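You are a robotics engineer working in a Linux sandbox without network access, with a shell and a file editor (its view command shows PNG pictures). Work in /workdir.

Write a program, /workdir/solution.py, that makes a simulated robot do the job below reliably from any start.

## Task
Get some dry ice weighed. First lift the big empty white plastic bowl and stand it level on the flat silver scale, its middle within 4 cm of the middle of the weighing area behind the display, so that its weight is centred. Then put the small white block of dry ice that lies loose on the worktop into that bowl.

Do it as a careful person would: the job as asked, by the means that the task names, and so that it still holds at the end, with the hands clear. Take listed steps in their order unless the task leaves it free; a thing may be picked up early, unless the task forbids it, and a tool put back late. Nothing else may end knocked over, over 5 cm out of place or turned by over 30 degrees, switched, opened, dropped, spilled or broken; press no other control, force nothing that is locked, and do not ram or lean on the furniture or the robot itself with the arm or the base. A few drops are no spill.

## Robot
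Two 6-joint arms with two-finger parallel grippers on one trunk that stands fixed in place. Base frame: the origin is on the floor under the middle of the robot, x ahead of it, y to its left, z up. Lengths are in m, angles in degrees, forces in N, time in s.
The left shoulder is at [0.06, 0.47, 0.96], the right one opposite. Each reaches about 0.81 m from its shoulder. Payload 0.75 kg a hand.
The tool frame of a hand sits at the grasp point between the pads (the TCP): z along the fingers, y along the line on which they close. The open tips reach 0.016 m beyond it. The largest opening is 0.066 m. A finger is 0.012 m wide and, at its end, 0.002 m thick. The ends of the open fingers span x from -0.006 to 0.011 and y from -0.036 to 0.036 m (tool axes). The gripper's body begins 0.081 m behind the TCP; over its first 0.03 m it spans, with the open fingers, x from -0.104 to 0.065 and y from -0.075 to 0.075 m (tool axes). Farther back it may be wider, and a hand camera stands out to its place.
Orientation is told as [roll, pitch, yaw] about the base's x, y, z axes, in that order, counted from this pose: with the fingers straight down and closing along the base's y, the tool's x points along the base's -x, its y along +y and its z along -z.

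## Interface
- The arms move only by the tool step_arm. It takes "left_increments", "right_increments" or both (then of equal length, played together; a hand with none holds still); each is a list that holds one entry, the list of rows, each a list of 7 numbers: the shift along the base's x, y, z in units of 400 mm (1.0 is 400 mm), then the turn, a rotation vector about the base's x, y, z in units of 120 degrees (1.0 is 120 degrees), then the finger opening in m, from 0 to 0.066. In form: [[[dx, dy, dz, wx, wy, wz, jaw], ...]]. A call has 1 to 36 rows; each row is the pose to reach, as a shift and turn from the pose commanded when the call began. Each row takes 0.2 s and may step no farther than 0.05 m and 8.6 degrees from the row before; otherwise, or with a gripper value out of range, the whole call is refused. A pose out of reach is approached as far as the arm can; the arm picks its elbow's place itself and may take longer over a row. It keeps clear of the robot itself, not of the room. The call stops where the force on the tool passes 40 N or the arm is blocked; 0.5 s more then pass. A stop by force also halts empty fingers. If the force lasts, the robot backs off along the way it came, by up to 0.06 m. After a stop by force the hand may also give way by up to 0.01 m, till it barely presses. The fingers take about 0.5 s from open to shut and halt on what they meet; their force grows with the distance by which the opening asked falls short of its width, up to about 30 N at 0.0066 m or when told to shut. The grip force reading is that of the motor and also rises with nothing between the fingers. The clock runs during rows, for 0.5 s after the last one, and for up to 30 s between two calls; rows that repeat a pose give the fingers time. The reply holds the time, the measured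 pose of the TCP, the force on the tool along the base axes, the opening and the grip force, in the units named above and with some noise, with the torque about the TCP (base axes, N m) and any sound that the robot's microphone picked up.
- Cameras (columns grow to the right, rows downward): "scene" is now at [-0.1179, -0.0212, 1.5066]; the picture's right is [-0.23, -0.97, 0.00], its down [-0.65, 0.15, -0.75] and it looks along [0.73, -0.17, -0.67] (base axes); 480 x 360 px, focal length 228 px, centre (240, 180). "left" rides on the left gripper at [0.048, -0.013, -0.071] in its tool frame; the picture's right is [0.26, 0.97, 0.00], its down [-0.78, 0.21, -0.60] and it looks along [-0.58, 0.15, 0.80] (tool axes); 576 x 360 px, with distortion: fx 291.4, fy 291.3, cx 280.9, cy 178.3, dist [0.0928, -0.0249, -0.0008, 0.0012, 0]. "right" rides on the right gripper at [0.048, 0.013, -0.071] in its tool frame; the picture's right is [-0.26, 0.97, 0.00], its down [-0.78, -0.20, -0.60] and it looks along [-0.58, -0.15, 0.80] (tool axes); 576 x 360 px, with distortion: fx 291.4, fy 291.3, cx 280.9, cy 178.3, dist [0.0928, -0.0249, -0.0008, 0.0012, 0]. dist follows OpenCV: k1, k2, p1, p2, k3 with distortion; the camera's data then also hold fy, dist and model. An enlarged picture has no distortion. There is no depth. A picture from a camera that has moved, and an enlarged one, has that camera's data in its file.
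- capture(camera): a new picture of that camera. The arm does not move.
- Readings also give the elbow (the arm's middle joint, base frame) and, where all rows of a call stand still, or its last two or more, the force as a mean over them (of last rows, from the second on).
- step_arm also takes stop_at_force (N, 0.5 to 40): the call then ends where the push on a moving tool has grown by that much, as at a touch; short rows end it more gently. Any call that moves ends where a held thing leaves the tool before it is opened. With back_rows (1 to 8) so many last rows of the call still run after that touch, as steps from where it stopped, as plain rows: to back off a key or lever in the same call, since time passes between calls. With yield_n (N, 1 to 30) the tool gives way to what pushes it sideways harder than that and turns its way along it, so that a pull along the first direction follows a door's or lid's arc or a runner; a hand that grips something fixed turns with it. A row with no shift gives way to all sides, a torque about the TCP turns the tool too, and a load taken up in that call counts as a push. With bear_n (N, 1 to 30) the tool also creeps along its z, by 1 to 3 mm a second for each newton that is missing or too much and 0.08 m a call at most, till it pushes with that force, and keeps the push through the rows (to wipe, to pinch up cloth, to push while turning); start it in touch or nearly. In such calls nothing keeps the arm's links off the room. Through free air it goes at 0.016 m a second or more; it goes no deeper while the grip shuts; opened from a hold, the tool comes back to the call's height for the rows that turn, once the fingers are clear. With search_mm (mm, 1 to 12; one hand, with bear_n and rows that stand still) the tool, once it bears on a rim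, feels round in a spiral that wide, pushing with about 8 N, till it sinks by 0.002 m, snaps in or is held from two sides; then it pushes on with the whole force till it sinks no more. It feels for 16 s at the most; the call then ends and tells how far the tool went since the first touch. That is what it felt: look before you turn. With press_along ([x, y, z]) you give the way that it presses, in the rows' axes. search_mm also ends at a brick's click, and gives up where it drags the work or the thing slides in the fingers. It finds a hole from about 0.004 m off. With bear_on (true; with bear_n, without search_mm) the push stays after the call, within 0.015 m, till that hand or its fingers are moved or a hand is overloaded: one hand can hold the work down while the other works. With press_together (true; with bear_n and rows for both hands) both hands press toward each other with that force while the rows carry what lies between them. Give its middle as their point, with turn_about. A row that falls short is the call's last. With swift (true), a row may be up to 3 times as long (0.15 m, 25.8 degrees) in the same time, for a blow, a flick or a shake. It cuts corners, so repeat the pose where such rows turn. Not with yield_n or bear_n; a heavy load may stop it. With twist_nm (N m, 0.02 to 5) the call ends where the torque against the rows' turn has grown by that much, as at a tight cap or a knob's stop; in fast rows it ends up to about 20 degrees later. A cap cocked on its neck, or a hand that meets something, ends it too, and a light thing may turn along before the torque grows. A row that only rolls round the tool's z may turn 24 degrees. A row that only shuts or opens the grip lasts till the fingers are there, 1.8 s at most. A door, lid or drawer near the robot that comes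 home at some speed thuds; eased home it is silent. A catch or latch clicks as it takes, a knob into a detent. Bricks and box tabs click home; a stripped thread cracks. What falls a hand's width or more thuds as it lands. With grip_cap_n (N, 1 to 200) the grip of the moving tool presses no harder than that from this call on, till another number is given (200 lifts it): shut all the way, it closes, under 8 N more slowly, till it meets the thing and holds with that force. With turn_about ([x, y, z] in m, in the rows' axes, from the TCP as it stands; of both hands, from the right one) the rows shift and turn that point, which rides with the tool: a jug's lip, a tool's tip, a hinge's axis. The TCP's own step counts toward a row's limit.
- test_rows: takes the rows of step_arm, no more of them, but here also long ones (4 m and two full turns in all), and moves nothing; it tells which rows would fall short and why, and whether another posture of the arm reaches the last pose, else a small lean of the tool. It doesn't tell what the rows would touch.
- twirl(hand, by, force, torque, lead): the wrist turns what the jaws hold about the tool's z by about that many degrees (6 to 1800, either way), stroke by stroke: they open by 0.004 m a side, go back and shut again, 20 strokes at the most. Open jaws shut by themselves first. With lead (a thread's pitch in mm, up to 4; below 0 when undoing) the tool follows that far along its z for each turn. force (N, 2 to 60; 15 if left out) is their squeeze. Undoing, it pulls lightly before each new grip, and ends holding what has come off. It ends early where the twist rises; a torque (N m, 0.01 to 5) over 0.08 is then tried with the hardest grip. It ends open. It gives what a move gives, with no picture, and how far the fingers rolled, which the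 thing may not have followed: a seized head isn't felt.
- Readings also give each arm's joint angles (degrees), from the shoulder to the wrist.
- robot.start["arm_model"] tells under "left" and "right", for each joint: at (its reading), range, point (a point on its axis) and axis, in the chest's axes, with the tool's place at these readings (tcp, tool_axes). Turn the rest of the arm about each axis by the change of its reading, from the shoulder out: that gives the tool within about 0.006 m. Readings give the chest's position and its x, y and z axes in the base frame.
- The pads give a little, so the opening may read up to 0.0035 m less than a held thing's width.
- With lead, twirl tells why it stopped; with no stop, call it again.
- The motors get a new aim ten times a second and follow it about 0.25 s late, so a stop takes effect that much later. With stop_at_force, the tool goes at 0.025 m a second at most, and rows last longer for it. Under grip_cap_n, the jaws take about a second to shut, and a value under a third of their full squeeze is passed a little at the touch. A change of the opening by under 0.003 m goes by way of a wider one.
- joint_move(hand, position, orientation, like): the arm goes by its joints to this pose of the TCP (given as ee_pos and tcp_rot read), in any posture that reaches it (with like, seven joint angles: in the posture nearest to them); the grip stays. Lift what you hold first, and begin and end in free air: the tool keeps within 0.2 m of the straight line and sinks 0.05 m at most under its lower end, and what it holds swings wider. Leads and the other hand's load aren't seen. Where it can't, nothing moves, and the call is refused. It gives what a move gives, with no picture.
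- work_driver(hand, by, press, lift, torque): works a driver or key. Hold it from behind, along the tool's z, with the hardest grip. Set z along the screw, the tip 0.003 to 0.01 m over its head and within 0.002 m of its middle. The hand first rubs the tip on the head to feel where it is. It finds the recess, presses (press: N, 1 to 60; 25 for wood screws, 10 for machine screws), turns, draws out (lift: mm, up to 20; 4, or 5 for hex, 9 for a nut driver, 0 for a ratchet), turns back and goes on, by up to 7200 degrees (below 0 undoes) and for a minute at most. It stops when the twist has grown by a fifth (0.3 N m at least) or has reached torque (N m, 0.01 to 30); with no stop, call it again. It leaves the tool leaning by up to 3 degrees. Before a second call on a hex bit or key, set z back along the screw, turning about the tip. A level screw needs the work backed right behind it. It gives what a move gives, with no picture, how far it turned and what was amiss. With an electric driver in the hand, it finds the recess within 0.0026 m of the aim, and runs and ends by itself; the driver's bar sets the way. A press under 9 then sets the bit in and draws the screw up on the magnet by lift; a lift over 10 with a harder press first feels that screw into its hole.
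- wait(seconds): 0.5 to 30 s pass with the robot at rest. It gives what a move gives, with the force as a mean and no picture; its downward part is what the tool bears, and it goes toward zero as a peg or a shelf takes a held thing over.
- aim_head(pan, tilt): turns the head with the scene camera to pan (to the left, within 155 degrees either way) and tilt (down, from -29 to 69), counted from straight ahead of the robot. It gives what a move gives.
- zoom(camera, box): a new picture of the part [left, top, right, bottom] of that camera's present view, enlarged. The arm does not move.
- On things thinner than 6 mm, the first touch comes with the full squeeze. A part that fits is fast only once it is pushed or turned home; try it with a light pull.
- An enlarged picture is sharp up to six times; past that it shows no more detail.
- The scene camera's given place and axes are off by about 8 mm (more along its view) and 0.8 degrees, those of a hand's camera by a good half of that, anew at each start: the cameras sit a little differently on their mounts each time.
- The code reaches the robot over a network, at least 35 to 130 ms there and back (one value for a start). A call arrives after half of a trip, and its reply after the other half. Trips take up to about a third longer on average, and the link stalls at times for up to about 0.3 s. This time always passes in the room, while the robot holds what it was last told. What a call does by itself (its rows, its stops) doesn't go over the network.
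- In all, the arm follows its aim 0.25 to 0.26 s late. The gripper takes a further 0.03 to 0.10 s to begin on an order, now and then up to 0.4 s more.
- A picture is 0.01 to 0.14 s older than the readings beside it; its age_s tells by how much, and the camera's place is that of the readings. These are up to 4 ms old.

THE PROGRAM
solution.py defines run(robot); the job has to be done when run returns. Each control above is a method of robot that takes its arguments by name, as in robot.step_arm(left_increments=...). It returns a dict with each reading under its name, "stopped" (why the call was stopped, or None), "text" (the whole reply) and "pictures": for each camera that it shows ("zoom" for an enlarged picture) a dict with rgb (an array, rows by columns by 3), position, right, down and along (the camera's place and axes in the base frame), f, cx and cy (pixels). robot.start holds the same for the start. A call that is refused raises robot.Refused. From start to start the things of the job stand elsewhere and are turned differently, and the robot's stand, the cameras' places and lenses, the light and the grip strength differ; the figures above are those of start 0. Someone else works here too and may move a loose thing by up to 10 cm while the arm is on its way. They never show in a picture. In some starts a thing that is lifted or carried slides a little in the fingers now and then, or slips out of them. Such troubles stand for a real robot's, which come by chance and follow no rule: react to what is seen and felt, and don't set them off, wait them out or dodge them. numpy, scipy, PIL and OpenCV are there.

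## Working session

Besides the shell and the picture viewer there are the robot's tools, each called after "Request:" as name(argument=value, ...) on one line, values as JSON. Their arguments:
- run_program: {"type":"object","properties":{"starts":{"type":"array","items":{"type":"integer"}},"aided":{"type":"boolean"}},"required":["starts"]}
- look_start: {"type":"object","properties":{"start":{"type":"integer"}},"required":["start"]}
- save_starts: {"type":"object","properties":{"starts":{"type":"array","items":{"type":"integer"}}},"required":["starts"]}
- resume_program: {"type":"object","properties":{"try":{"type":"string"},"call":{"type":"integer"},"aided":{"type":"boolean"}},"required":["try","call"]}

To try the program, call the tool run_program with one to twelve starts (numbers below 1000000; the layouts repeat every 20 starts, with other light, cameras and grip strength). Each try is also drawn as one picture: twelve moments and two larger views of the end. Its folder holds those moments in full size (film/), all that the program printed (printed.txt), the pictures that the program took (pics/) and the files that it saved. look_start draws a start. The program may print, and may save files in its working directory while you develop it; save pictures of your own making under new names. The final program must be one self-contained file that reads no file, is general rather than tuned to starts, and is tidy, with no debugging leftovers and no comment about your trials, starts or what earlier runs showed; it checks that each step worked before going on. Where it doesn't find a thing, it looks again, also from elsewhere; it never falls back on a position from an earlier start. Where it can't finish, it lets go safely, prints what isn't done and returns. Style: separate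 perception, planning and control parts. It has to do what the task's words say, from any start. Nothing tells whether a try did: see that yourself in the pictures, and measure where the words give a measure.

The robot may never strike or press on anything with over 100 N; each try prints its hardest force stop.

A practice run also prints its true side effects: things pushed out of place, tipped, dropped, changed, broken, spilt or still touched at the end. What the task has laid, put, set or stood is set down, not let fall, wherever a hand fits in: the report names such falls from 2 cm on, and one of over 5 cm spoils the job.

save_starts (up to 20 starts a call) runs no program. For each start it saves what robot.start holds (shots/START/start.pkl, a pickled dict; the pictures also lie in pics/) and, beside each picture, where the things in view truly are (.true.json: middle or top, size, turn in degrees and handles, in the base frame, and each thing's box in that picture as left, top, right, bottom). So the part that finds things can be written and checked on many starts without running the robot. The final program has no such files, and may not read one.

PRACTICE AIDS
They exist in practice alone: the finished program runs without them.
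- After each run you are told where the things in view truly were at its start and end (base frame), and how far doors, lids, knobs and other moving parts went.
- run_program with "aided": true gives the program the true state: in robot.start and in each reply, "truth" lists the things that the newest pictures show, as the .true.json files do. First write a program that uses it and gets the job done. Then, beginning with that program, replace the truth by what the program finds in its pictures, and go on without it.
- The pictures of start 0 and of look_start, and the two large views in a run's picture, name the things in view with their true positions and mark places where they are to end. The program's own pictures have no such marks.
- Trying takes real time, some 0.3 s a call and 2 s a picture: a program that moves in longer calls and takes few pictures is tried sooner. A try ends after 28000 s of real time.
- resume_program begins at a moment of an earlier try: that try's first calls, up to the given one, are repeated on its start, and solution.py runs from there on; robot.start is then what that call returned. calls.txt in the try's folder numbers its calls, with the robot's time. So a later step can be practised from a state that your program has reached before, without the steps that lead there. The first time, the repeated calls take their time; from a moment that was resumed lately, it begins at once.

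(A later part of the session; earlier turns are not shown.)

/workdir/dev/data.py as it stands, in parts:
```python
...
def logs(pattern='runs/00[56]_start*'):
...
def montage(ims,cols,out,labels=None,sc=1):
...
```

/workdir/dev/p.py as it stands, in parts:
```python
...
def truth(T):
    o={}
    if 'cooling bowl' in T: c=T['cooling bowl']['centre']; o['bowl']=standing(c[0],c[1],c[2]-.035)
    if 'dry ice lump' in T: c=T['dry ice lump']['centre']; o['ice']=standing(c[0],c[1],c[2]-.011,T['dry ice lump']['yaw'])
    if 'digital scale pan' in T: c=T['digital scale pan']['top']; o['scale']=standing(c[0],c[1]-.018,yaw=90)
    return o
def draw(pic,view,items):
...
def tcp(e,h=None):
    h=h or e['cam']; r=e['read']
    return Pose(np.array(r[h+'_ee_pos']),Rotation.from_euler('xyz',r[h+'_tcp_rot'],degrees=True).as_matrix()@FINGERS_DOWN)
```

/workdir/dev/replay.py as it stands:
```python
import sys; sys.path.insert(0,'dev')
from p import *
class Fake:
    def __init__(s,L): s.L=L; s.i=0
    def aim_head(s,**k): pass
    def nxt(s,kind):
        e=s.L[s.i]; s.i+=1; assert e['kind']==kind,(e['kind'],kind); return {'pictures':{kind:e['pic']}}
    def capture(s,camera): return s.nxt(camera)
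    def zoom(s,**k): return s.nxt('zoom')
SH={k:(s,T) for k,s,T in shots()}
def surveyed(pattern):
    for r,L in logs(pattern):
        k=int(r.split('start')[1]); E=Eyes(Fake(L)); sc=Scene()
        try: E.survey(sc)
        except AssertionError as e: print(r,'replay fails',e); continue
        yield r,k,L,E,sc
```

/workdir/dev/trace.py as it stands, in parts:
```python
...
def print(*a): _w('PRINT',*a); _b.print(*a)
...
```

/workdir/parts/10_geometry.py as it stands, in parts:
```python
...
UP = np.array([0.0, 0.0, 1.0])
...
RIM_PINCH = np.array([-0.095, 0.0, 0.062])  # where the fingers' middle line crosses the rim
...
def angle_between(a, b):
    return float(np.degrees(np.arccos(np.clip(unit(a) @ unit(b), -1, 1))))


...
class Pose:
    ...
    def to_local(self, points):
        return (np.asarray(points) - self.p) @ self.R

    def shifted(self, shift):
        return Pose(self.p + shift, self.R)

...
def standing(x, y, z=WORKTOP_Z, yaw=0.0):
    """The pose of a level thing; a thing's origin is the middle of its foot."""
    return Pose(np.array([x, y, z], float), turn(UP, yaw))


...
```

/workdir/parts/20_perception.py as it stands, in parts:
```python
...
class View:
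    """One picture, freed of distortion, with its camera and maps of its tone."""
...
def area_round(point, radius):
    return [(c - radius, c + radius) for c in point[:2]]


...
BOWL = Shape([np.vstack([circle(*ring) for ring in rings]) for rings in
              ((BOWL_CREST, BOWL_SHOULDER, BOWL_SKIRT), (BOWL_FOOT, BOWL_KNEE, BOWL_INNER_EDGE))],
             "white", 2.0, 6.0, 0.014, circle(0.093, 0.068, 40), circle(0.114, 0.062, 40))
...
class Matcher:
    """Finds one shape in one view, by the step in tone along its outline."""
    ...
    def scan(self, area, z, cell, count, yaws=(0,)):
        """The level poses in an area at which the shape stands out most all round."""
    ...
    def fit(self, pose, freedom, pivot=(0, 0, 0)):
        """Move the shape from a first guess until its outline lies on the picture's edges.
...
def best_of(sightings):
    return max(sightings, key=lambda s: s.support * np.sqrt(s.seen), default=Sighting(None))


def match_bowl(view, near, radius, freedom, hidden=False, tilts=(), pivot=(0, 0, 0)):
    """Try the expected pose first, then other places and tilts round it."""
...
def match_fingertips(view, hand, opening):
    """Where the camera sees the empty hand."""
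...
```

```bash
cd /workdir && for k in 62 63; do sed -n '/INJECT/,/plan_ice_release/p' runs/012_start$k/trace.txt | grep -v -E "pic |plan_ice|is_ice|match_ice|ice_near|_loose" | cut -c1-200 | head -64; echo ======; done
```

```text
INJECT drop bowl row 2
26  r 30.0 [0.2475, -0.0614, 0.9969] [-26.5, 2.0, 130.0] F [1.5, 2.7, -2.8] w 0.0179 32.9 ([0.323, 0.001, 0.964], 1) ([0.389, 0.285, 0.911], 0) 
PRINT Looking again, since the right arm stopped: injected: the held thing left the tool.
27 fly r 31.0 [0.2514, -0.0934, 1.0024] [-28.7, 0.4, 120.9] F [5.1, 16.1, 1.6] w 0.0179 33.1 ([0.337, -0.043, 0.973], 3) ([0.389, 0.285, 0.911], 0) 
28 set_down r 31.9 [0.2501, -0.0995, 0.9853] [-28.9, 0.0, 120.4] F [0.9, 4.4, 4.6] w 0.0179 32.5 ([0.336, -0.049, 0.957], 3) ([0.389, 0.285, 0.911], 0) 
29 set_down r 32.7 [0.252, -0.0991, 0.9783] [-28.4, 0.5, 120.3] F [-2.4, -5.9, 4.3] w 0.0174 32.9 ([0.336, -0.045, 0.958], 10) ([0.389, 0.285, 0.911], 0) 
30 set_down r 33.5 [0.2534, -0.0993, 0.9734] [-28.0, 1.0, 120.2] F [-5.4, -14.3, 3.6] w 0.0169 33.0 ([0.336, -0.042, 0.96], 15) ([0.389, 0.285, 0.911], 0) 
31 set_down r 34.6 [0.2545, -0.0989, 0.9715] [-27.6, 1.3, 120.3] F [-2.7, -9.1, -4.5] w 0.0165 32.5 ([0.336, -0.041, 0.961], 17) ([0.389, 0.285, 0.911], 0) stopped in row 3 (right hand): the force on 
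32 set_down r 36.1 [0.2543, -0.0969, 0.9714] [-27.8, 0.8, 120.6] F [-2.0, -6.8, -4.2] w 0.0165 33.3 ([0.336, -0.038, 0.962], 19) ([0.389, 0.285, 0.911], 0) stopped in row 5 (right hand): the force on 
33 set_down r 37.4 [0.2554, -0.0974, 0.9686] [-28.2, 0.4, 120.1] F [-1.4, -1.1, 14.3] w 0.0166 32.5 ([0.337, -0.039, 0.963], 22) ([0.389, 0.285, 0.911], 0) 
34 release r 39.8 [0.2555, -0.0973, 0.9688] [-28.3, 0.5, 120.2] F [-0.3, -1.4, 0.2] w 0.042 0.1 ([0.335, -0.035, 0.957], 4) ([0.389, 0.285, 0.911], 0) 
35 fly r 42.0 [0.2323, -0.1105, 1.0219] [-26.6, 1.9, 120.3] F [0.8, 2.1, -8.1] w 0.0415 0.1 ([0.334, -0.043, 0.956], 6) ([0.389, 0.285, 0.911], 0) 
36 travel r 47.1 [0.2144, -0.4376, 1.1729] [-0.7, 1.0, -0.1] F [2.2, 1.4, -7.2] w 0.0656 0.1 ([0.334, -0.043, 0.956], 6) ([0.389, 0.285, 0.911], 0) 
   match_bowl S(P([341, -42, 919] yaw -0 tilt 5.3) seen 1.00 sup 0.98)
   _find_bowl (, P([341, -42, 919] yaw -0 tilt 5.3))
   _find_scale P([355, 55, 900] yaw 89 tilt 0.0)
   plan_bowl BowlPlan(left ['P([352, -43, 939] yaw -15 tilt 0.0)', 'P([346, 73, 939] yaw -30 tilt 0.0)'] n5)
42 travel l 55.3 [0.2298, -0.0186, 1.029] [26.3, 4.9, -105.1] F [0.0, -0.9, 4.5] w 0.0658 0.0 ([0.334, -0.043, 0.956], 6) ([0.389, 0.285, 0.911], 0) 
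   match_bowl S(P([340, -39, 913] yaw -15 tilt 3.8) seen 0.56 sup 0.89)
   bowl_from_hand P([340, -39, 913] yaw -15 tilt 3.8)
   match_bowl S(P([343, -43, 917] yaw -15 tilt 5.3) seen 0.41 sup 1.00)
   bowl_near P([353, -44, 906] yaw -15 tilt 5.3)
45  l 56.5 [0.2389, -0.0182, 0.9892] [27.6, 4.7, -105.1] F [1.0, -10.5, 6.0] w 0.0519 0.1 ([0.334, -0.043, 0.956], 6) ([0.389, 0.285, 0.911], 0) 
   match_bowl S(P([350, -42, 909] yaw -15 tilt 2.9) seen 0.43 sup 0.84)
   bowl_from_hand P([350, -42, 909] yaw -15 tilt 2.9)
47  l 58.2 [0.2593, -0.0165, 0.9584] [27.0, 1.7, -104.9] F [2.1, -11.6, 3.7] w 0.0519 0.0 ([0.334, -0.043, 0.956], 6) ([0.389, 0.285, 0.911], 0) 
48 grasp l 60.0 [0.2604, -0.0155, 0.9572] [26.7, 1.6, -104.8] F [2.4, -6.7, 2.8] w 0.0095 32.7 ([0.336, -0.046, 0.964], 6) ([0.389, 0.285, 0.911], 0) 
49  l 60.9 [0.2589, -0.0126, 0.9736] [27.3, -1.9, -104.5] F [4.8, -24.2, 1.7] w 0.0095 32.9 ([0.335, -0.042, 0.982], 6) ([0.389, 0.285, 0.911], 0) 
50  l 61.7 [0.2594, -0.0117, 0.9859] [27.9, -3.1, -104.8] F [2.4, -10.9, -4.6] w 0.0095 32.8 ([0.335, -0.042, 0.996], 7) ([0.389, 0.285, 0.911], 0) 
   match_bowl S(P([347, -46, 958] yaw -15 tilt 6.3) seen 0.51 sup 0.98)
   held_bowl P([355, -46, 947] yaw -15 tilt 6.3)
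52  l 62.7 [0.2602, -0.0091, 1.002] [23.0, -3.7, -104.7] F [-5.0, 16.3, -7.5] w 0.0095 32.6 ([0.337, -0.039, 1.005], 3) ([0.389, 0.285, 0.911], 0) 
53  l 63.5 [0.2599, -0.0098, 0.9923] [22.0, -2.4, -104.5] F [-5.6, 16.4, -3.8] w 0.0095 32.5 ([0.337, -0.04, 0.993], 1) ([0.389, 0.285, 0.911], 0) 
   match_bowl S(P([359, -45, 946] yaw -15 tilt 2.9) seen 0.42 sup 1.00)
   held_bowl P([364, -45, 940] yaw -15 tilt 2.9)
55  l 64.8 [0.2303, 0.0033, 0.9705] [23.2, -1.9, -108.3] F [5.7, -21.9, 1.4] w 0.0095 32.9 ([0.305, -0.032, 0.973], 2) ([0.389, 0.285, 0.911], 0) 
56  l 65.6 [0.227, 0.0033, 0.9866] [24.6, -3.8, -108.6] F [4.4, -18.8, -0.2] w 0.0095 33.1 ([0.301, -0.032, 0.991], 4) ([0.389, 0.285, 0.911], 0) 
   match_bowl S(P([314, -36, 951] yaw -19 tilt 3.3) seen 0.51 sup 1.00)
   held_bowl P([319, -37, 944] yaw -19 tilt 3.3)
58  l 67.0 [0.2419, 0.0559, 0.9907] [21.8, -2.9, -112.2] F [4.5, -20.0, 2.0] w 0.0095 33.2 ([0.314, 0.016, 0.991], 1) ([0.389, 0.285, 0.911], 0) 
   match_bowl S(P([325, 13, 952] yaw -22 tilt 1.4) seen 0.54 sup 1.00)
   held_bowl P([329, 13, 946] yaw -22 tilt 1.4)
60  l 68.2 [0.2467, 0.1085, 0.9883] [20.4, -2.5, -115.7] F [5.4, -17.0, 2.0] w 0.0095 33.0 ([0.317, 0.064, 0.987], 1) ([0.389, 0.285, 0.911], 0) 
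   match_bowl S(P([331, 62, 944] yaw -26 tilt 0.8) seen 0.62 sup 0.98)
   held_bowl P([333, 62, 941] yaw -26 tilt 0.8)
62  l 69.3 [0.2613, 0.1261, 0.9867] [20.7, -3.4, -119.7] F [6.5, -16.9, 0.8] w 0.0095 33.3 ([0.329, 0.077, 0.986], 1) ([0.389, 0.285, 0.911], 0) 
   match_bowl S(P([353, 75, 935] yaw -30 tilt 1.3) seen 0.61 sup 0.97)
   held_bowl P([350, 74, 938] yaw -30 tilt 1.3)
64 set_down l 70.1 [0.2579, 0.1264, 0.9804] [20.3, -4.1, -120.1] F [6.8, -16.2, 1.7] w 0.0095 32.7 ([0.326, 0.077, 0.98], 2) ([0.389, 0.285, 0.911], 0) 
65 set_down l 72.2 [0.2569, 0.1273, 0.9676] [21.1, -5.2, -119.8] F [-1.4, 2.2, -4.0] w 0.0095 33.1 ([0.325, 0.078, 0.968], 3) ([0.389, 0.285, 0.911], 0) stopped in row 8 (left hand): the force on the 
66 release l 73.7 [0.2567, 0.1278, 0.9677] [20.9, -5.1, -119.8] F [-1.3, 2.7, -4.6] w 0.0523 0.0 ([0.325, 0.074, 0.955], 1) ([0.389, 0.285, 0.911], 0) 
67 fly l 75.9 [0.2359, 0.1475, 1.0492] [20.0, -4.3, -119.5] F [2.1, -0.4, -10.6] w 0.0523 0.1 ([0.325, 0.074, 0.955], 1) ([0.389, 0.285, 0.911], 0) 
68 travel l 81.0 [0.2148, 0.4372, 1.1723] [1.3, 0.9, 0.2] F [1.0, -0.7, -10.9] w 0.0661 0.1 ([0.325, 0.074, 0.955], 1) ([0.389, 0.285, 0.911], 0) 
   match_bowl S(P([332, 71, 917] yaw 0 tilt 0.7) seen 1.00 sup 0.98)
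   _find_bowl (, P([332, 71, 917] yaw 0 tilt 0.7))
   _find_scale P([357, 57, 900] yaw 90 tilt 0.0)
74 travel l 87.7 [0.3892, 0.2597, 1.0071] [2.8, -1.0, 69.1] F [14.7, -9.4, 5.2] w 0.0661 0.1 ([0.325, 0.074, 0.955], 1) ([0.389, 0.285, 0.911], 0) 
   ice_from_hand P([385, 289, 900] yaw 73 tilt 0.0)
======
INJECT drop bowl row 2
28  r 32.5 [0.2664, -0.0189, 0.9953] [-27.4, -2.4, 140.1] F [1.5, 3.1, -1.8] w 0.0174 24.3 ([0.33, 0.053, 0.957], 2) ([0.503, 0.296, 0.911], 0) 
PRINT Looking again, since the right arm stopped: injected: the held thing left the tool.
29 fly r 33.9 [0.2663, -0.058, 1.0017] [-29.7, -3.5, 129.0] F [6.4, 16.8, 1.2] w 0.0174 23.7 ([0.344, 0.002, 0.966], 2) ([0.503, 0.296, 0.911], 0) 
30 set_down r 34.9 [0.2644, -0.0588, 0.9869] [-31.0, -3.9, 129.5] F [3.5, 9.8, 6.9] w 0.0166 23.8 ([0.345, 0.002, 0.963], 7) ([0.503, 0.296, 0.911], 0) 
31 set_down r 35.7 [0.2642, -0.059, 0.9835] [-30.5, -4.0, 129.7] F [-1.2, 0.3, 9.1] w 0.0165 23.3 ([0.345, 0.001, 0.967], 11) ([0.503, 0.296, 0.911], 0) 
32 set_down r 36.5 [0.2643, -0.0594, 0.9765] [-29.6, -3.6, 129.4] F [-6.8, -13.1, 7.2] w 0.0159 23.8 ([0.345, 0.0, 0.974], 19) ([0.503, 0.296, 0.911], 0) 
33 set_down r 37.6 [0.2654, -0.0581, 0.976] [-29.7, -3.6, 129.4] F [-2.3, -4.6, -2.7] w 0.0159 24.3 ([0.346, 0.0, 0.975], 19) ([0.503, 0.296, 0.911], 0) stopped in row 2 (right hand): the force on the
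34 set_down r 38.9 [0.2657, -0.0581, 0.9759] [-29.9, -3.5, 129.5] F [-2.3, -6.1, -3.5] w 0.0159 24.3 ([0.347, 0.001, 0.975], 19) ([0.503, 0.296, 0.911], 0) stopped in row 4 (right hand): the force on 
35 set_down r 40.5 [0.2664, -0.0559, 0.9737] [-31.2, -4.2, 129.7] F [-1.0, -1.7, 12.1] w 0.0159 24.0 ([0.347, 0.003, 0.977], 21) ([0.503, 0.296, 0.911], 0) 
36 release r 41.9 [0.2651, -0.0579, 0.9632] [-29.6, -3.9, 129.3] F [0.8, 5.4, 5.1] w 0.0411 0.4 ([0.342, 0.004, 0.957], 1) ([0.503, 0.296, 0.911], 0) 
37 fly r 44.1 [0.2449, -0.0801, 1.0144] [-27.8, -3.3, 128.8] F [1.2, 0.8, -9.1] w 0.0407 0.0 ([0.333, 0.0, 0.955], 1) ([0.503, 0.296, 0.911], 0) 
38 travel r 49.4 [0.2121, -0.4391, 1.1731] [-0.9, 0.9, -0.2] F [1.1, 2.0, -9.3] w 0.0659 0.1 ([0.333, 0.0, 0.955], 1) ([0.503, 0.296, 0.911], 0) 
   match_bowl S(P([318, -4, 920] yaw 0 tilt 1.5) seen 1.00 sup 0.98)
   _find_bowl (, P([318, -4, 920] yaw 0 tilt 1.5))
   _find_scale P([336, 56, 900] yaw 88 tilt 0.0)
   plan_bowl BowlPlan(left ['P([319, -4, 939] yaw -30 tilt 0.0)', 'P([328, 79, 939] yaw -30 tilt 0.0)'] n5)
44 travel l 58.0 [0.2128, 0.0611, 1.0419] [27.6, -0.2, -120.0] F [-1.3, -1.5, 6.8] w 0.0661 0.0 ([0.333, 0.0, 0.955], 1) ([0.503, 0.296, 0.911], 0) 
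   match_bowl S(P([333, 34, 925] yaw -30 tilt 3.9) seen 0.37 sup 0.74)
   bowl_from_hand None
   match_bowl S(P([326, -5, 912] yaw -30 tilt 0.0) seen 0.49 sup 0.98)
   bowl_near P([320, -5, 919] yaw -30 tilt 0.0)
PRINT Looking again, since the hand's camera doesn't find the bowl.
47 travel l 63.6 [0.2141, 0.4421, 1.1738] [-0.7, 0.7, -0.2] F [4.5, -1.8, -1.3] w 0.0661 0.0 ([0.333, 0.0, 0.955], 1) ([0.503, 0.296, 0.911], 0) 
   match_bowl S(P([318, -4, 920] yaw 0 tilt 1.5) seen 1.00 sup 0.98)
   _find_bowl (, P([318, -4, 920] yaw 0 tilt 1.5))
   _find_scale P([336, 56, 900] yaw 88 tilt 0.0)
   plan_bowl BowlPlan(left ['P([319, -4, 939] yaw -15 tilt 0.0)', 'P([328, 79, 939] yaw -30 tilt 0.0)'] n5)
53 travel l 71.7 [0.1994, 0.0299, 1.0321] [27.4, 1.0, -104.9] F [1.2, -11.8, 5.0] w 0.0661 0.0 ([0.333, 0.0, 0.955], 1) ([0.503, 0.296, 0.911], 0) 
   match_bowl S(P([325, 31, 921] yaw -15 tilt 2.9) seen 0.31 sup 0.71)
   bowl_from_hand None
   match_bowl S(P([318, -4, 920] yaw -15 tilt 0.0) seen 0.50 sup 1.00)
   bowl_near P([319, -4, 919] yaw -15 tilt 0.0)
PRINT Looking again, since the hand's camera doesn't find the bowl.
56 travel l 76.9 [0.2131, 0.4413, 1.1741] [-0.3, 1.1, 0.3] F [0.6, -1.3, -7.0] w 0.0661 0.1 ([0.333, 0.0, 0.955], 1) ([0.503, 0.296, 0.911], 0) 
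   match_bowl S(P([318, -4, 920] yaw -0 tilt 1.5) seen 1.00 sup 0.98)
   _find_bowl (, P([318, -4, 920] yaw -0 tilt 1.5))
   _find_scale P([337, 56, 900] yaw 88 tilt 0.0)
   plan_bowl BowlPlan(left ['P([319, -4, 939] yaw -45 tilt 0.0)', 'P([329, 79, 939] yaw -45 tilt 0.0)'] n5)
62 travel l 86.0 [0.2309, 0.0872, 1.0429] [28.0, -0.3, -135.3] F [0.3, -1.1, 7.3] w 0.0661 0.0 ([0.333, 0.0, 0.955], 1) ([0.503, 0.296, 0.911], 0) 
   match_bowl S(P([322, 19, 906] yaw -45 tilt 6.2) seen 0.47 sup 0.85)
   bowl_from_hand P([322, 19, 906] yaw -45 tilt 6.2)
   match_bowl S(P([323, -4, 915] yaw -45 tilt 0.0) seen 0.66 sup 1.00)
   bowl_near P([320, -4, 919] yaw -45 tilt 0.0)
65  l 87.8 [0.258, 0.0939, 0.9924] [24.3, -3.7, -134.6] F [-0.6, -1.6, 6.5] w 0.0522 0.1 ([0.333, 0.0, 0.955], 1) ([0.503, 0.296, 0.911], 0) 
   match_bowl S(P([320, -15, 912] yaw -45 tilt 6.2) seen 0.44 sup 0.98)
   bowl_from_hand P([320, -15, 912] yaw -45 tilt 6.2)
67  l 90.2 [0.274, 0.0696, 0.9474] [25.5, -5.5, -135.1] F [-3.4, 5.4, 2.0] w 0.0523 0.7 ([0.333, 0.0, 0.955], 1) ([0.503, 0.296, 0.911], 0) 
68  l 91.0 [0.2745, 0.0688, 0.9479] [25.8, -5.6, -135.2] F [-5.7, 8.5, -1.6] w 0.0519 0.1 ([0.333, 0.0, 0.955], 1) ([0.503, 0.296, 0.911], 0) 
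69  l 91.8 [0.276, 0.0683, 0.95] [26.1, -5.3, -134.8] F [-5.5, 10.2, -3.3] w 0.0519 0.1 ([0.333, 0.0, 0.955], 1) ([0.503, 0.296, 0.911], 0) 
70 grasp l 93.2 [0.2763, 0.068, 0.951] [26.0, -5.2, -134.8] F [-5.7, 11.1, -1.3] w 0.0078 24.0 ([0.324, -0.006, 0.97], 9) ([0.503, 0.296, 0.911], 0) 
71  l 94.2 [0.2759, 0.0692, 0.9564] [24.6, -4.9, -134.5] F [-1.6, 1.3, -11.1] w 0.0079 24.0 ([0.325, -0.004, 0.974], 8) ([0.503, 0.296, 0.911], 0) 
72  l 95.0 [0.2769, 0.0672, 0.9688] [25.4, -5.0, -134.8] F [0.4, 0.7, -11.0] w 0.0079 24.1 ([0.326, -0.006, 0.987], 9) ([0.503, 0.296, 0.911], 0) 
   match_bowl S(P([317, -14, 952] yaw -45 tilt 7.9) seen 0.70 sup 0.97)
   held_bowl P([319, -13, 950] yaw -45 tilt 7.9)
74  l 96.1 [0.2802, 0.074, 0.9856] [19.9, -6.6, -134.0] F [-8.5, 13.7, -5.4] w 0.0079 24.7 ([0.334, 0.002, 0.995], 3) ([0.503, 0.296, 0.911], 0) 
75  l 96.9 [0.2815, 0.0748, 0.9714] [17.7, -5.9, -134.3] F [-7.2, 10.5, -2.1] w 0.0082 23.9 ([0.335, 0.003, 0.977], 1) ([0.503, 0.296, 0.911], 0) 
   match_bowl S(P([322, -2, 942] yaw -45 tilt 0.8) seen 0.68 sup 0.99)
   held_bowl P([322, -1, 942] yaw -45 tilt 0.8)
77  l 97.9 [0.2769, 0.0738, 0.9696] [17.1, -6.6, -133.7] F [3.0, -4.5, 4.3] w 0.0082 24.5 ([0.331, 0.002, 0.974], 0) ([0.503, 0.296, 0.911], 0) 
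   match_bowl S(P([317, -2, 940] yaw -45 tilt 0.2) seen 0.65 sup 1.00)
   held_bowl P([317, -2, 940] yaw -45 tilt 0.2)
79  l 99.2 [0.2709, 0.1109, 0.9581] [15.4, -5.9, -133.7] F [8.0, -15.0, -0.2] w 0.008 23.5 ([0.326, 0.039, 0.96], 2) ([0.503, 0.296, 0.911], 0) 
80  l 100.0 [0.2728, 0.1121, 0.967] [16.5, -6.3, -133.9] F [3.6, -7.6, -6.2] w 0.008 23.8 ([0.327, 0.041, 0.971], 1) ([0.503, 0.296, 0.911], 0) 
======
```

```bash
cd /workdir && cat > dev/t27.py <<'EOF'
from replay import *
ims=[];lab=[]
for r in sys.argv[2:]:
    L=next(logs('runs/'+r))[1]
    for i,e in enumerate(L):
        if e['tag']==sys.argv[1] and e['cam']=='left' and e['read']['left_grasp_force']<8:
            v=View(e['pic']); t=truth(e['T']); ims.append(draw(e['pic'],v,[(BOWL,t['bowl'],(255,0,0))] if 'bowl' in t else [])); lab.append(f'{r}:{i}')
montage(ims,3,'/tmp/a.jpg',lab,.85)
EOF
python dev/t27.py bowl_from_hand 012_start63 012_start62 012_start61
```

```text
(no output)
```

View /tmp/a.jpg

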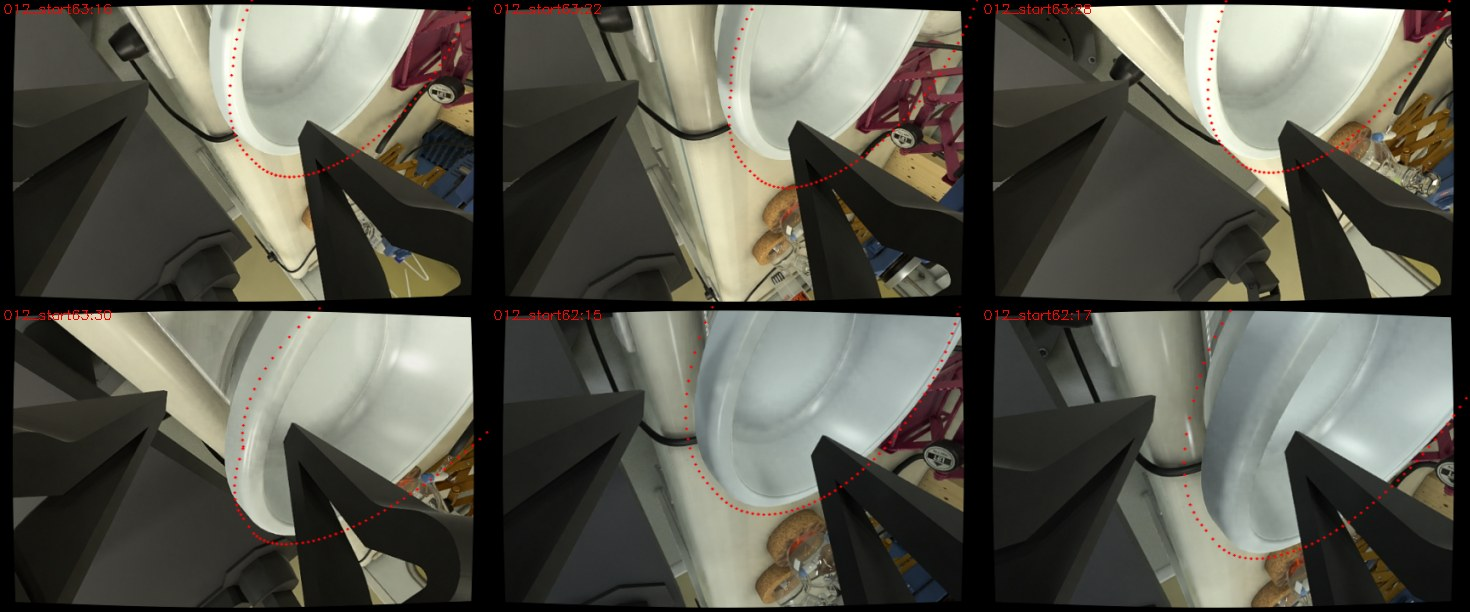

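```bash
cd /workdir && cat > dev/t28.py <<'EOF'
from replay import *
L=next(logs('runs/012_start63'))[1]; ims=[]
for i,yaw in((16,-30),(22,-15),(28,-45)):
    e=L[i]; v=View(e['pic']); T=tcp(e); tips=match_fingertips(v,T,.066); print('tips',T.to_local(tips.pose.p)*1000,tips.support)
    v.camera=v.camera.shifted(T.p-tips.pose.p); exp=standing(.319,-.004,.919,yaw); M=Matcher(v,BOWL)
    print('scan',[p.p*1000 for p in M.scan(area_round(exp.p,.05),.919,.006,3)])
    for fr in((.03,.03,.008,4,4,0),(.03,.03,.02,6,6,0)):
        f=match_bowl(v,exp,.05,fr,pivot=RIM_PINCH); print(' cur',f.pose.p*1000,'%.1f %.2f %.2f'%(angle_between(f.pose.z,UP),f.seen,f.support)); ims.append(draw(e['pic'],v,[(BOWL,f.pose,(255,0,0))]))
    R=[M.fit(exp.shifted(np.array([x,y,z])),(.03,.03,.008,4,4,0),RIM_PINCH) for x in(-.02,0,.02) for y in(0,.02,.04) for z in(-.015,0,.015)]
    f=best_of(R); print(' best',f.pose.p*1000,'%.1f %.2f %.2f'%(angle_between(f.pose.z,UP),f.seen,f.support)); ims.append(draw(e['pic'],v,[(BOWL,f.pose,(255,0,0))]))
montage([i[:260,130:] for i in ims],3,'/tmp/a.jpg',None,1.1)
EOF
python dev/t28.py
```

```text
tips [-3.6 -3.6  5.5] 0.7692527770996094
scan [array([293.,  30., 919.]), array([311.,  -6., 919.]), array([287., -18., 919.])]
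 cur [292.1  36.  919.4] 0.4 0.46 0.69
 cur [292.2  34.  919.2] 1.0 0.48 0.68
 best [330.5  13.7 899.4] 4.5 0.51 1.00
tips [-2.5 -4.   5.7] 0.8511960847037179
scan [array([287.,  24., 919.]), array([329.,  30., 919.]), array([299.,  48., 919.])]
 cur [329.9  33.  922.4] 1.6 0.33 0.82
 cur [330.1  37.2 933.1] 4.4 0.30 0.83
 best [330.8  17.4 899.8] 4.4 0.50 1.00
tips [-2.9 -3.5  4.9] 0.7970483453424128
scan [array([335.,  18., 919.]), array([341., -54., 919.]), array([317., -42., 919.])]
 cur [326.4  17.3 908.9] 6.0 0.50 0.87
 cur [326.8  15.8 907.5] 6.4 0.50 0.89
 best [328.2   7.9 902.5] 4.8 0.52 0.92
```

View /tmp/a.jpg

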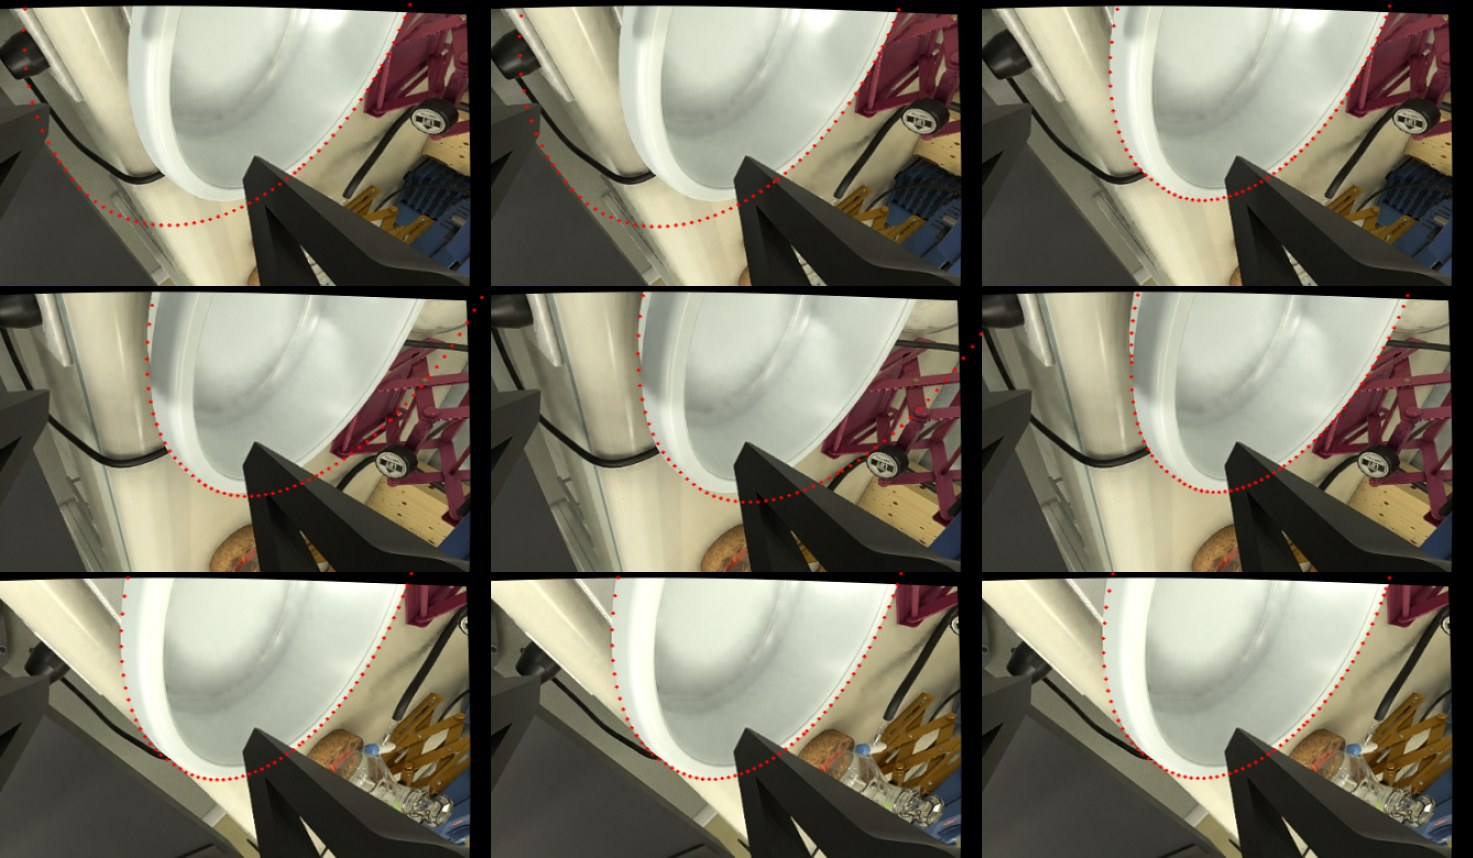

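```bash
cd /workdir && sed -n '/INJECT/,$p' runs/012_start65/trace.txt | grep -v -E "pic |match_bowl|_find_scale|_find_bowl" | cut -c1-200 | head -60
```

```text
INJECT drop ice row 16
54 fly l 72.9 [0.5202, 0.178, 1.0276] [13.1, -8.0, -132.1] F [0.6, -0.2, -8.2] w 0.0 23.5 ([0.442, 0.031, 0.955], 1) ([0.539, 0.164, 0.911], 0)  ('heard', 'thud')
PRINT Looking again, since the left hand lost its hold.
55 release l 74.8 [0.5193, 0.1773, 1.0275] [13.1, -8.2, -132.1] F [-13.9, 7.2, -8.6] w 0.025 0.0 ([0.442, 0.031, 0.955], 1) ([0.539, 0.164, 0.911], 0) 
56 fly l 76.8 [0.5153, 0.1889, 1.0979] [21.9, -6.6, -133.3] F [22.0, -11.4, 8.5] w 0.025 0.0 ([0.442, 0.031, 0.955], 1) ([0.539, 0.164, 0.911], 0) 
57 travel l 81.7 [0.2117, 0.4369, 1.1952] [3.3, 1.1, -1.1] F [8.6, -3.4, 8.3] w 0.0662 0.0 ([0.442, 0.031, 0.955], 1) ([0.539, 0.164, 0.911], 0) 
   match_ice S(P([484, 19, 909] yaw 124 tilt 0.0) seen 1.00 sup 0.24)
   match_ice S(P([646, -495, 899] yaw 48 tilt 0.0) seen 0.69 sup 0.53)
   ice_near None
   match_ice S(P([468, -564, 900] yaw 58 tilt 0.0) seen 0.47 sup 0.64)
   ice_near None
   match_ice S(P([742, 177, 901] yaw 82 tilt 0.0) seen 0.96 sup 0.48)
   ice_near None
   match_ice S(P([704, 179, 901] yaw 63 tilt 0.0) seen 0.82 sup 0.60)
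   ice_near None
   _find_loose_ice None
   plan_lookout (, P([509, 306, 1076] yaw 34 tilt 150.0))
66 travel l 91.7 [0.506, 0.3041, 1.0962] [26.7, 17.1, -147.0] F [7.5, -3.7, 6.8] w 0.0662 0.2 ([0.442, 0.031, 0.955], 1) ([0.539, 0.164, 0.911], 0) 
   match_ice S(P([535, 164, 897] yaw 12 tilt 0.0) seen 1.00 sup 0.94)
   ice_from_hand P([535, 164, 897] yaw 12 tilt 0.0)
68 travel l 98.3 [0.211, 0.4374, 1.1955] [3.1, 1.1, -0.8] F [9.0, -2.8, 7.7] w 0.0662 0.1 ([0.442, 0.031, 0.955], 1) ([0.539, 0.164, 0.911], 0) 
   plan_ice_pick IcePlan(left q3 p-21 r0 cl 29)
69 travel l 103.6 [0.522, 0.217, 1.0178] [2.5, -19.6, -78.3] F [5.7, -1.1, 6.8] w 0.0662 0.1 ([0.442, 0.031, 0.955], 1) ([0.539, 0.164, 0.911], 0) 
   match_ice S(P([535, 167, 901] yaw 11 tilt 0.0) seen 1.00 sup 1.00)
   ice_from_hand P([535, 167, 901] yaw 11 tilt 0.0)
   match_ice S(P([524, 143, 896] yaw 10 tilt 0.0) seen 0.60 sup 1.00)
   ice_near P([520, 142, 900] yaw 10 tilt 0.0)
PRINT Looking again, since the dry ice isn't where it was.
72 travel l 109.8 [0.2099, 0.4365, 1.1957] [3.1, 1.1, -1.2] F [8.2, -3.6, 9.0] w 0.0662 0.0 ([0.442, 0.031, 0.955], 1) ([0.539, 0.164, 0.911], 0) 
   match_ice S(P([483, 20, 909] yaw 123 tilt 0.0) seen 1.00 sup 0.22)
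   match_ice S(None seen 0.00 sup 0.00)
   ice_near None
   match_ice S(P([759, 178, 903] yaw 104 tilt 0.0) seen 1.00 sup 0.46)
   ice_near None
   match_ice S(P([468, -564, 900] yaw 57 tilt 0.0) seen 0.55 sup 0.51)
   ice_near None
   match_ice S(P([703, 179, 902] yaw 63 tilt 0.0) seen 0.83 sup 0.57)
   ice_near None
   _find_loose_ice None
   plan_lookout (, P([491, 218, 1081] yaw 4 tilt 150.0))
81 travel l 120.6 [0.4901, 0.2157, 1.098] [19.2, 24.3, -176.9] F [8.2, -5.8, 6.7] w 0.0662 0.1 ([0.442, 0.031, 0.955], 1) ([0.539, 0.164, 0.911], 0) 
   match_ice S(P([536, 167, 900] yaw 11 tilt 0.0) seen 1.00 sup 1.00)
   ice_from_hand P([536, 167, 900] yaw 11 tilt 0.0)
83 travel l 128.0 [0.2105, 0.4373, 1.194] [3.4, 1.1, -1.0] F [8.9, -3.7, 8.1] w 0.0662 0.0 ([0.442, 0.031, 0.955], 1) ([0.539, 0.164, 0.911], 0) 
   plan_ice_pick IcePlan(left q3 p-35 r0 cl 26)
84 travel l 133.1 [0.5187, 0.2367, 0.9949] [1.5, -33.4, -78.4] F [12.8, -3.3, 3.1] w 0.0662 0.1 ([0.442, 0.031, 0.955], 1) ([0.539, 0.164, 0.911], 0) 
   match_ice S(P([536, 165, 901] yaw 11 tilt 0.0) seen 1.00 sup 1.00)
   ice_from_hand P([536, 165, 901] yaw 11 tilt 0.0)
   match_ice S(P([524, 143, 896] yaw 10 tilt 0.0) seen 0.60 sup 1.00)
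   ice_near P([520, 142, 900] yaw 10 tilt 0.0)
   plan_ice_pick IcePlan(left q3 p-21 r0 cl 29)
   plan_ice_release Landing(P([435, 3, 944] yaw 121 tilt 166.4) yaw 20)
87  l 136.8 [0.5311, 0.1806, 0.973] [1.1, -22.0, -79.9] F [-19.0, 9.0, -4.4] w 0.0662 0.0 ([0.442, 0.031, 0.955], 1) ([0.539, 0.164, 0.911], 0) 
   match_ice S(P([537, 169, 900] yaw 11 tilt 0.0) seen 1.00 sup 1.00)
   ice_from_hand P([537, 169, 900] yaw 11 tilt 0.0)
89  l 139.2 [0.5383, 0.1673, 0.9245] [0.1, -20.5, -79.0] F [-4.3, 3.7, 3.4] w 0.0662 0.0 ([0.442, 0.031, 0.955], 1) ([0.539, 0.164, 0.911], 0) 
90 grasp l 140.6 [0.5388, 0.1669, 0.9215] [-0.2, -20.3, -78.9] F [-7.1, 5.5, 2.5] w 0.0341 32.8 ([0.442, 0.031, 0.955], 1) ([0.539, 0.164, 0.911], 0) 
91 fly l 146.3 [0.4347, 0.0043, 1.0663] [5.4, -26.8, -60.6] F [-11.1, 15.2, -5.6] w 0.0341 33.5 ([0.442, 0.031, 0.955], 1) ([0.436, -0.002, 1.057], 9) 
   bowl_near P([427, 14, 919] yaw 0 tilt 0.0)
   bowl_from_hand P([436, 38, 919] yaw 0 tilt 0.4)
```

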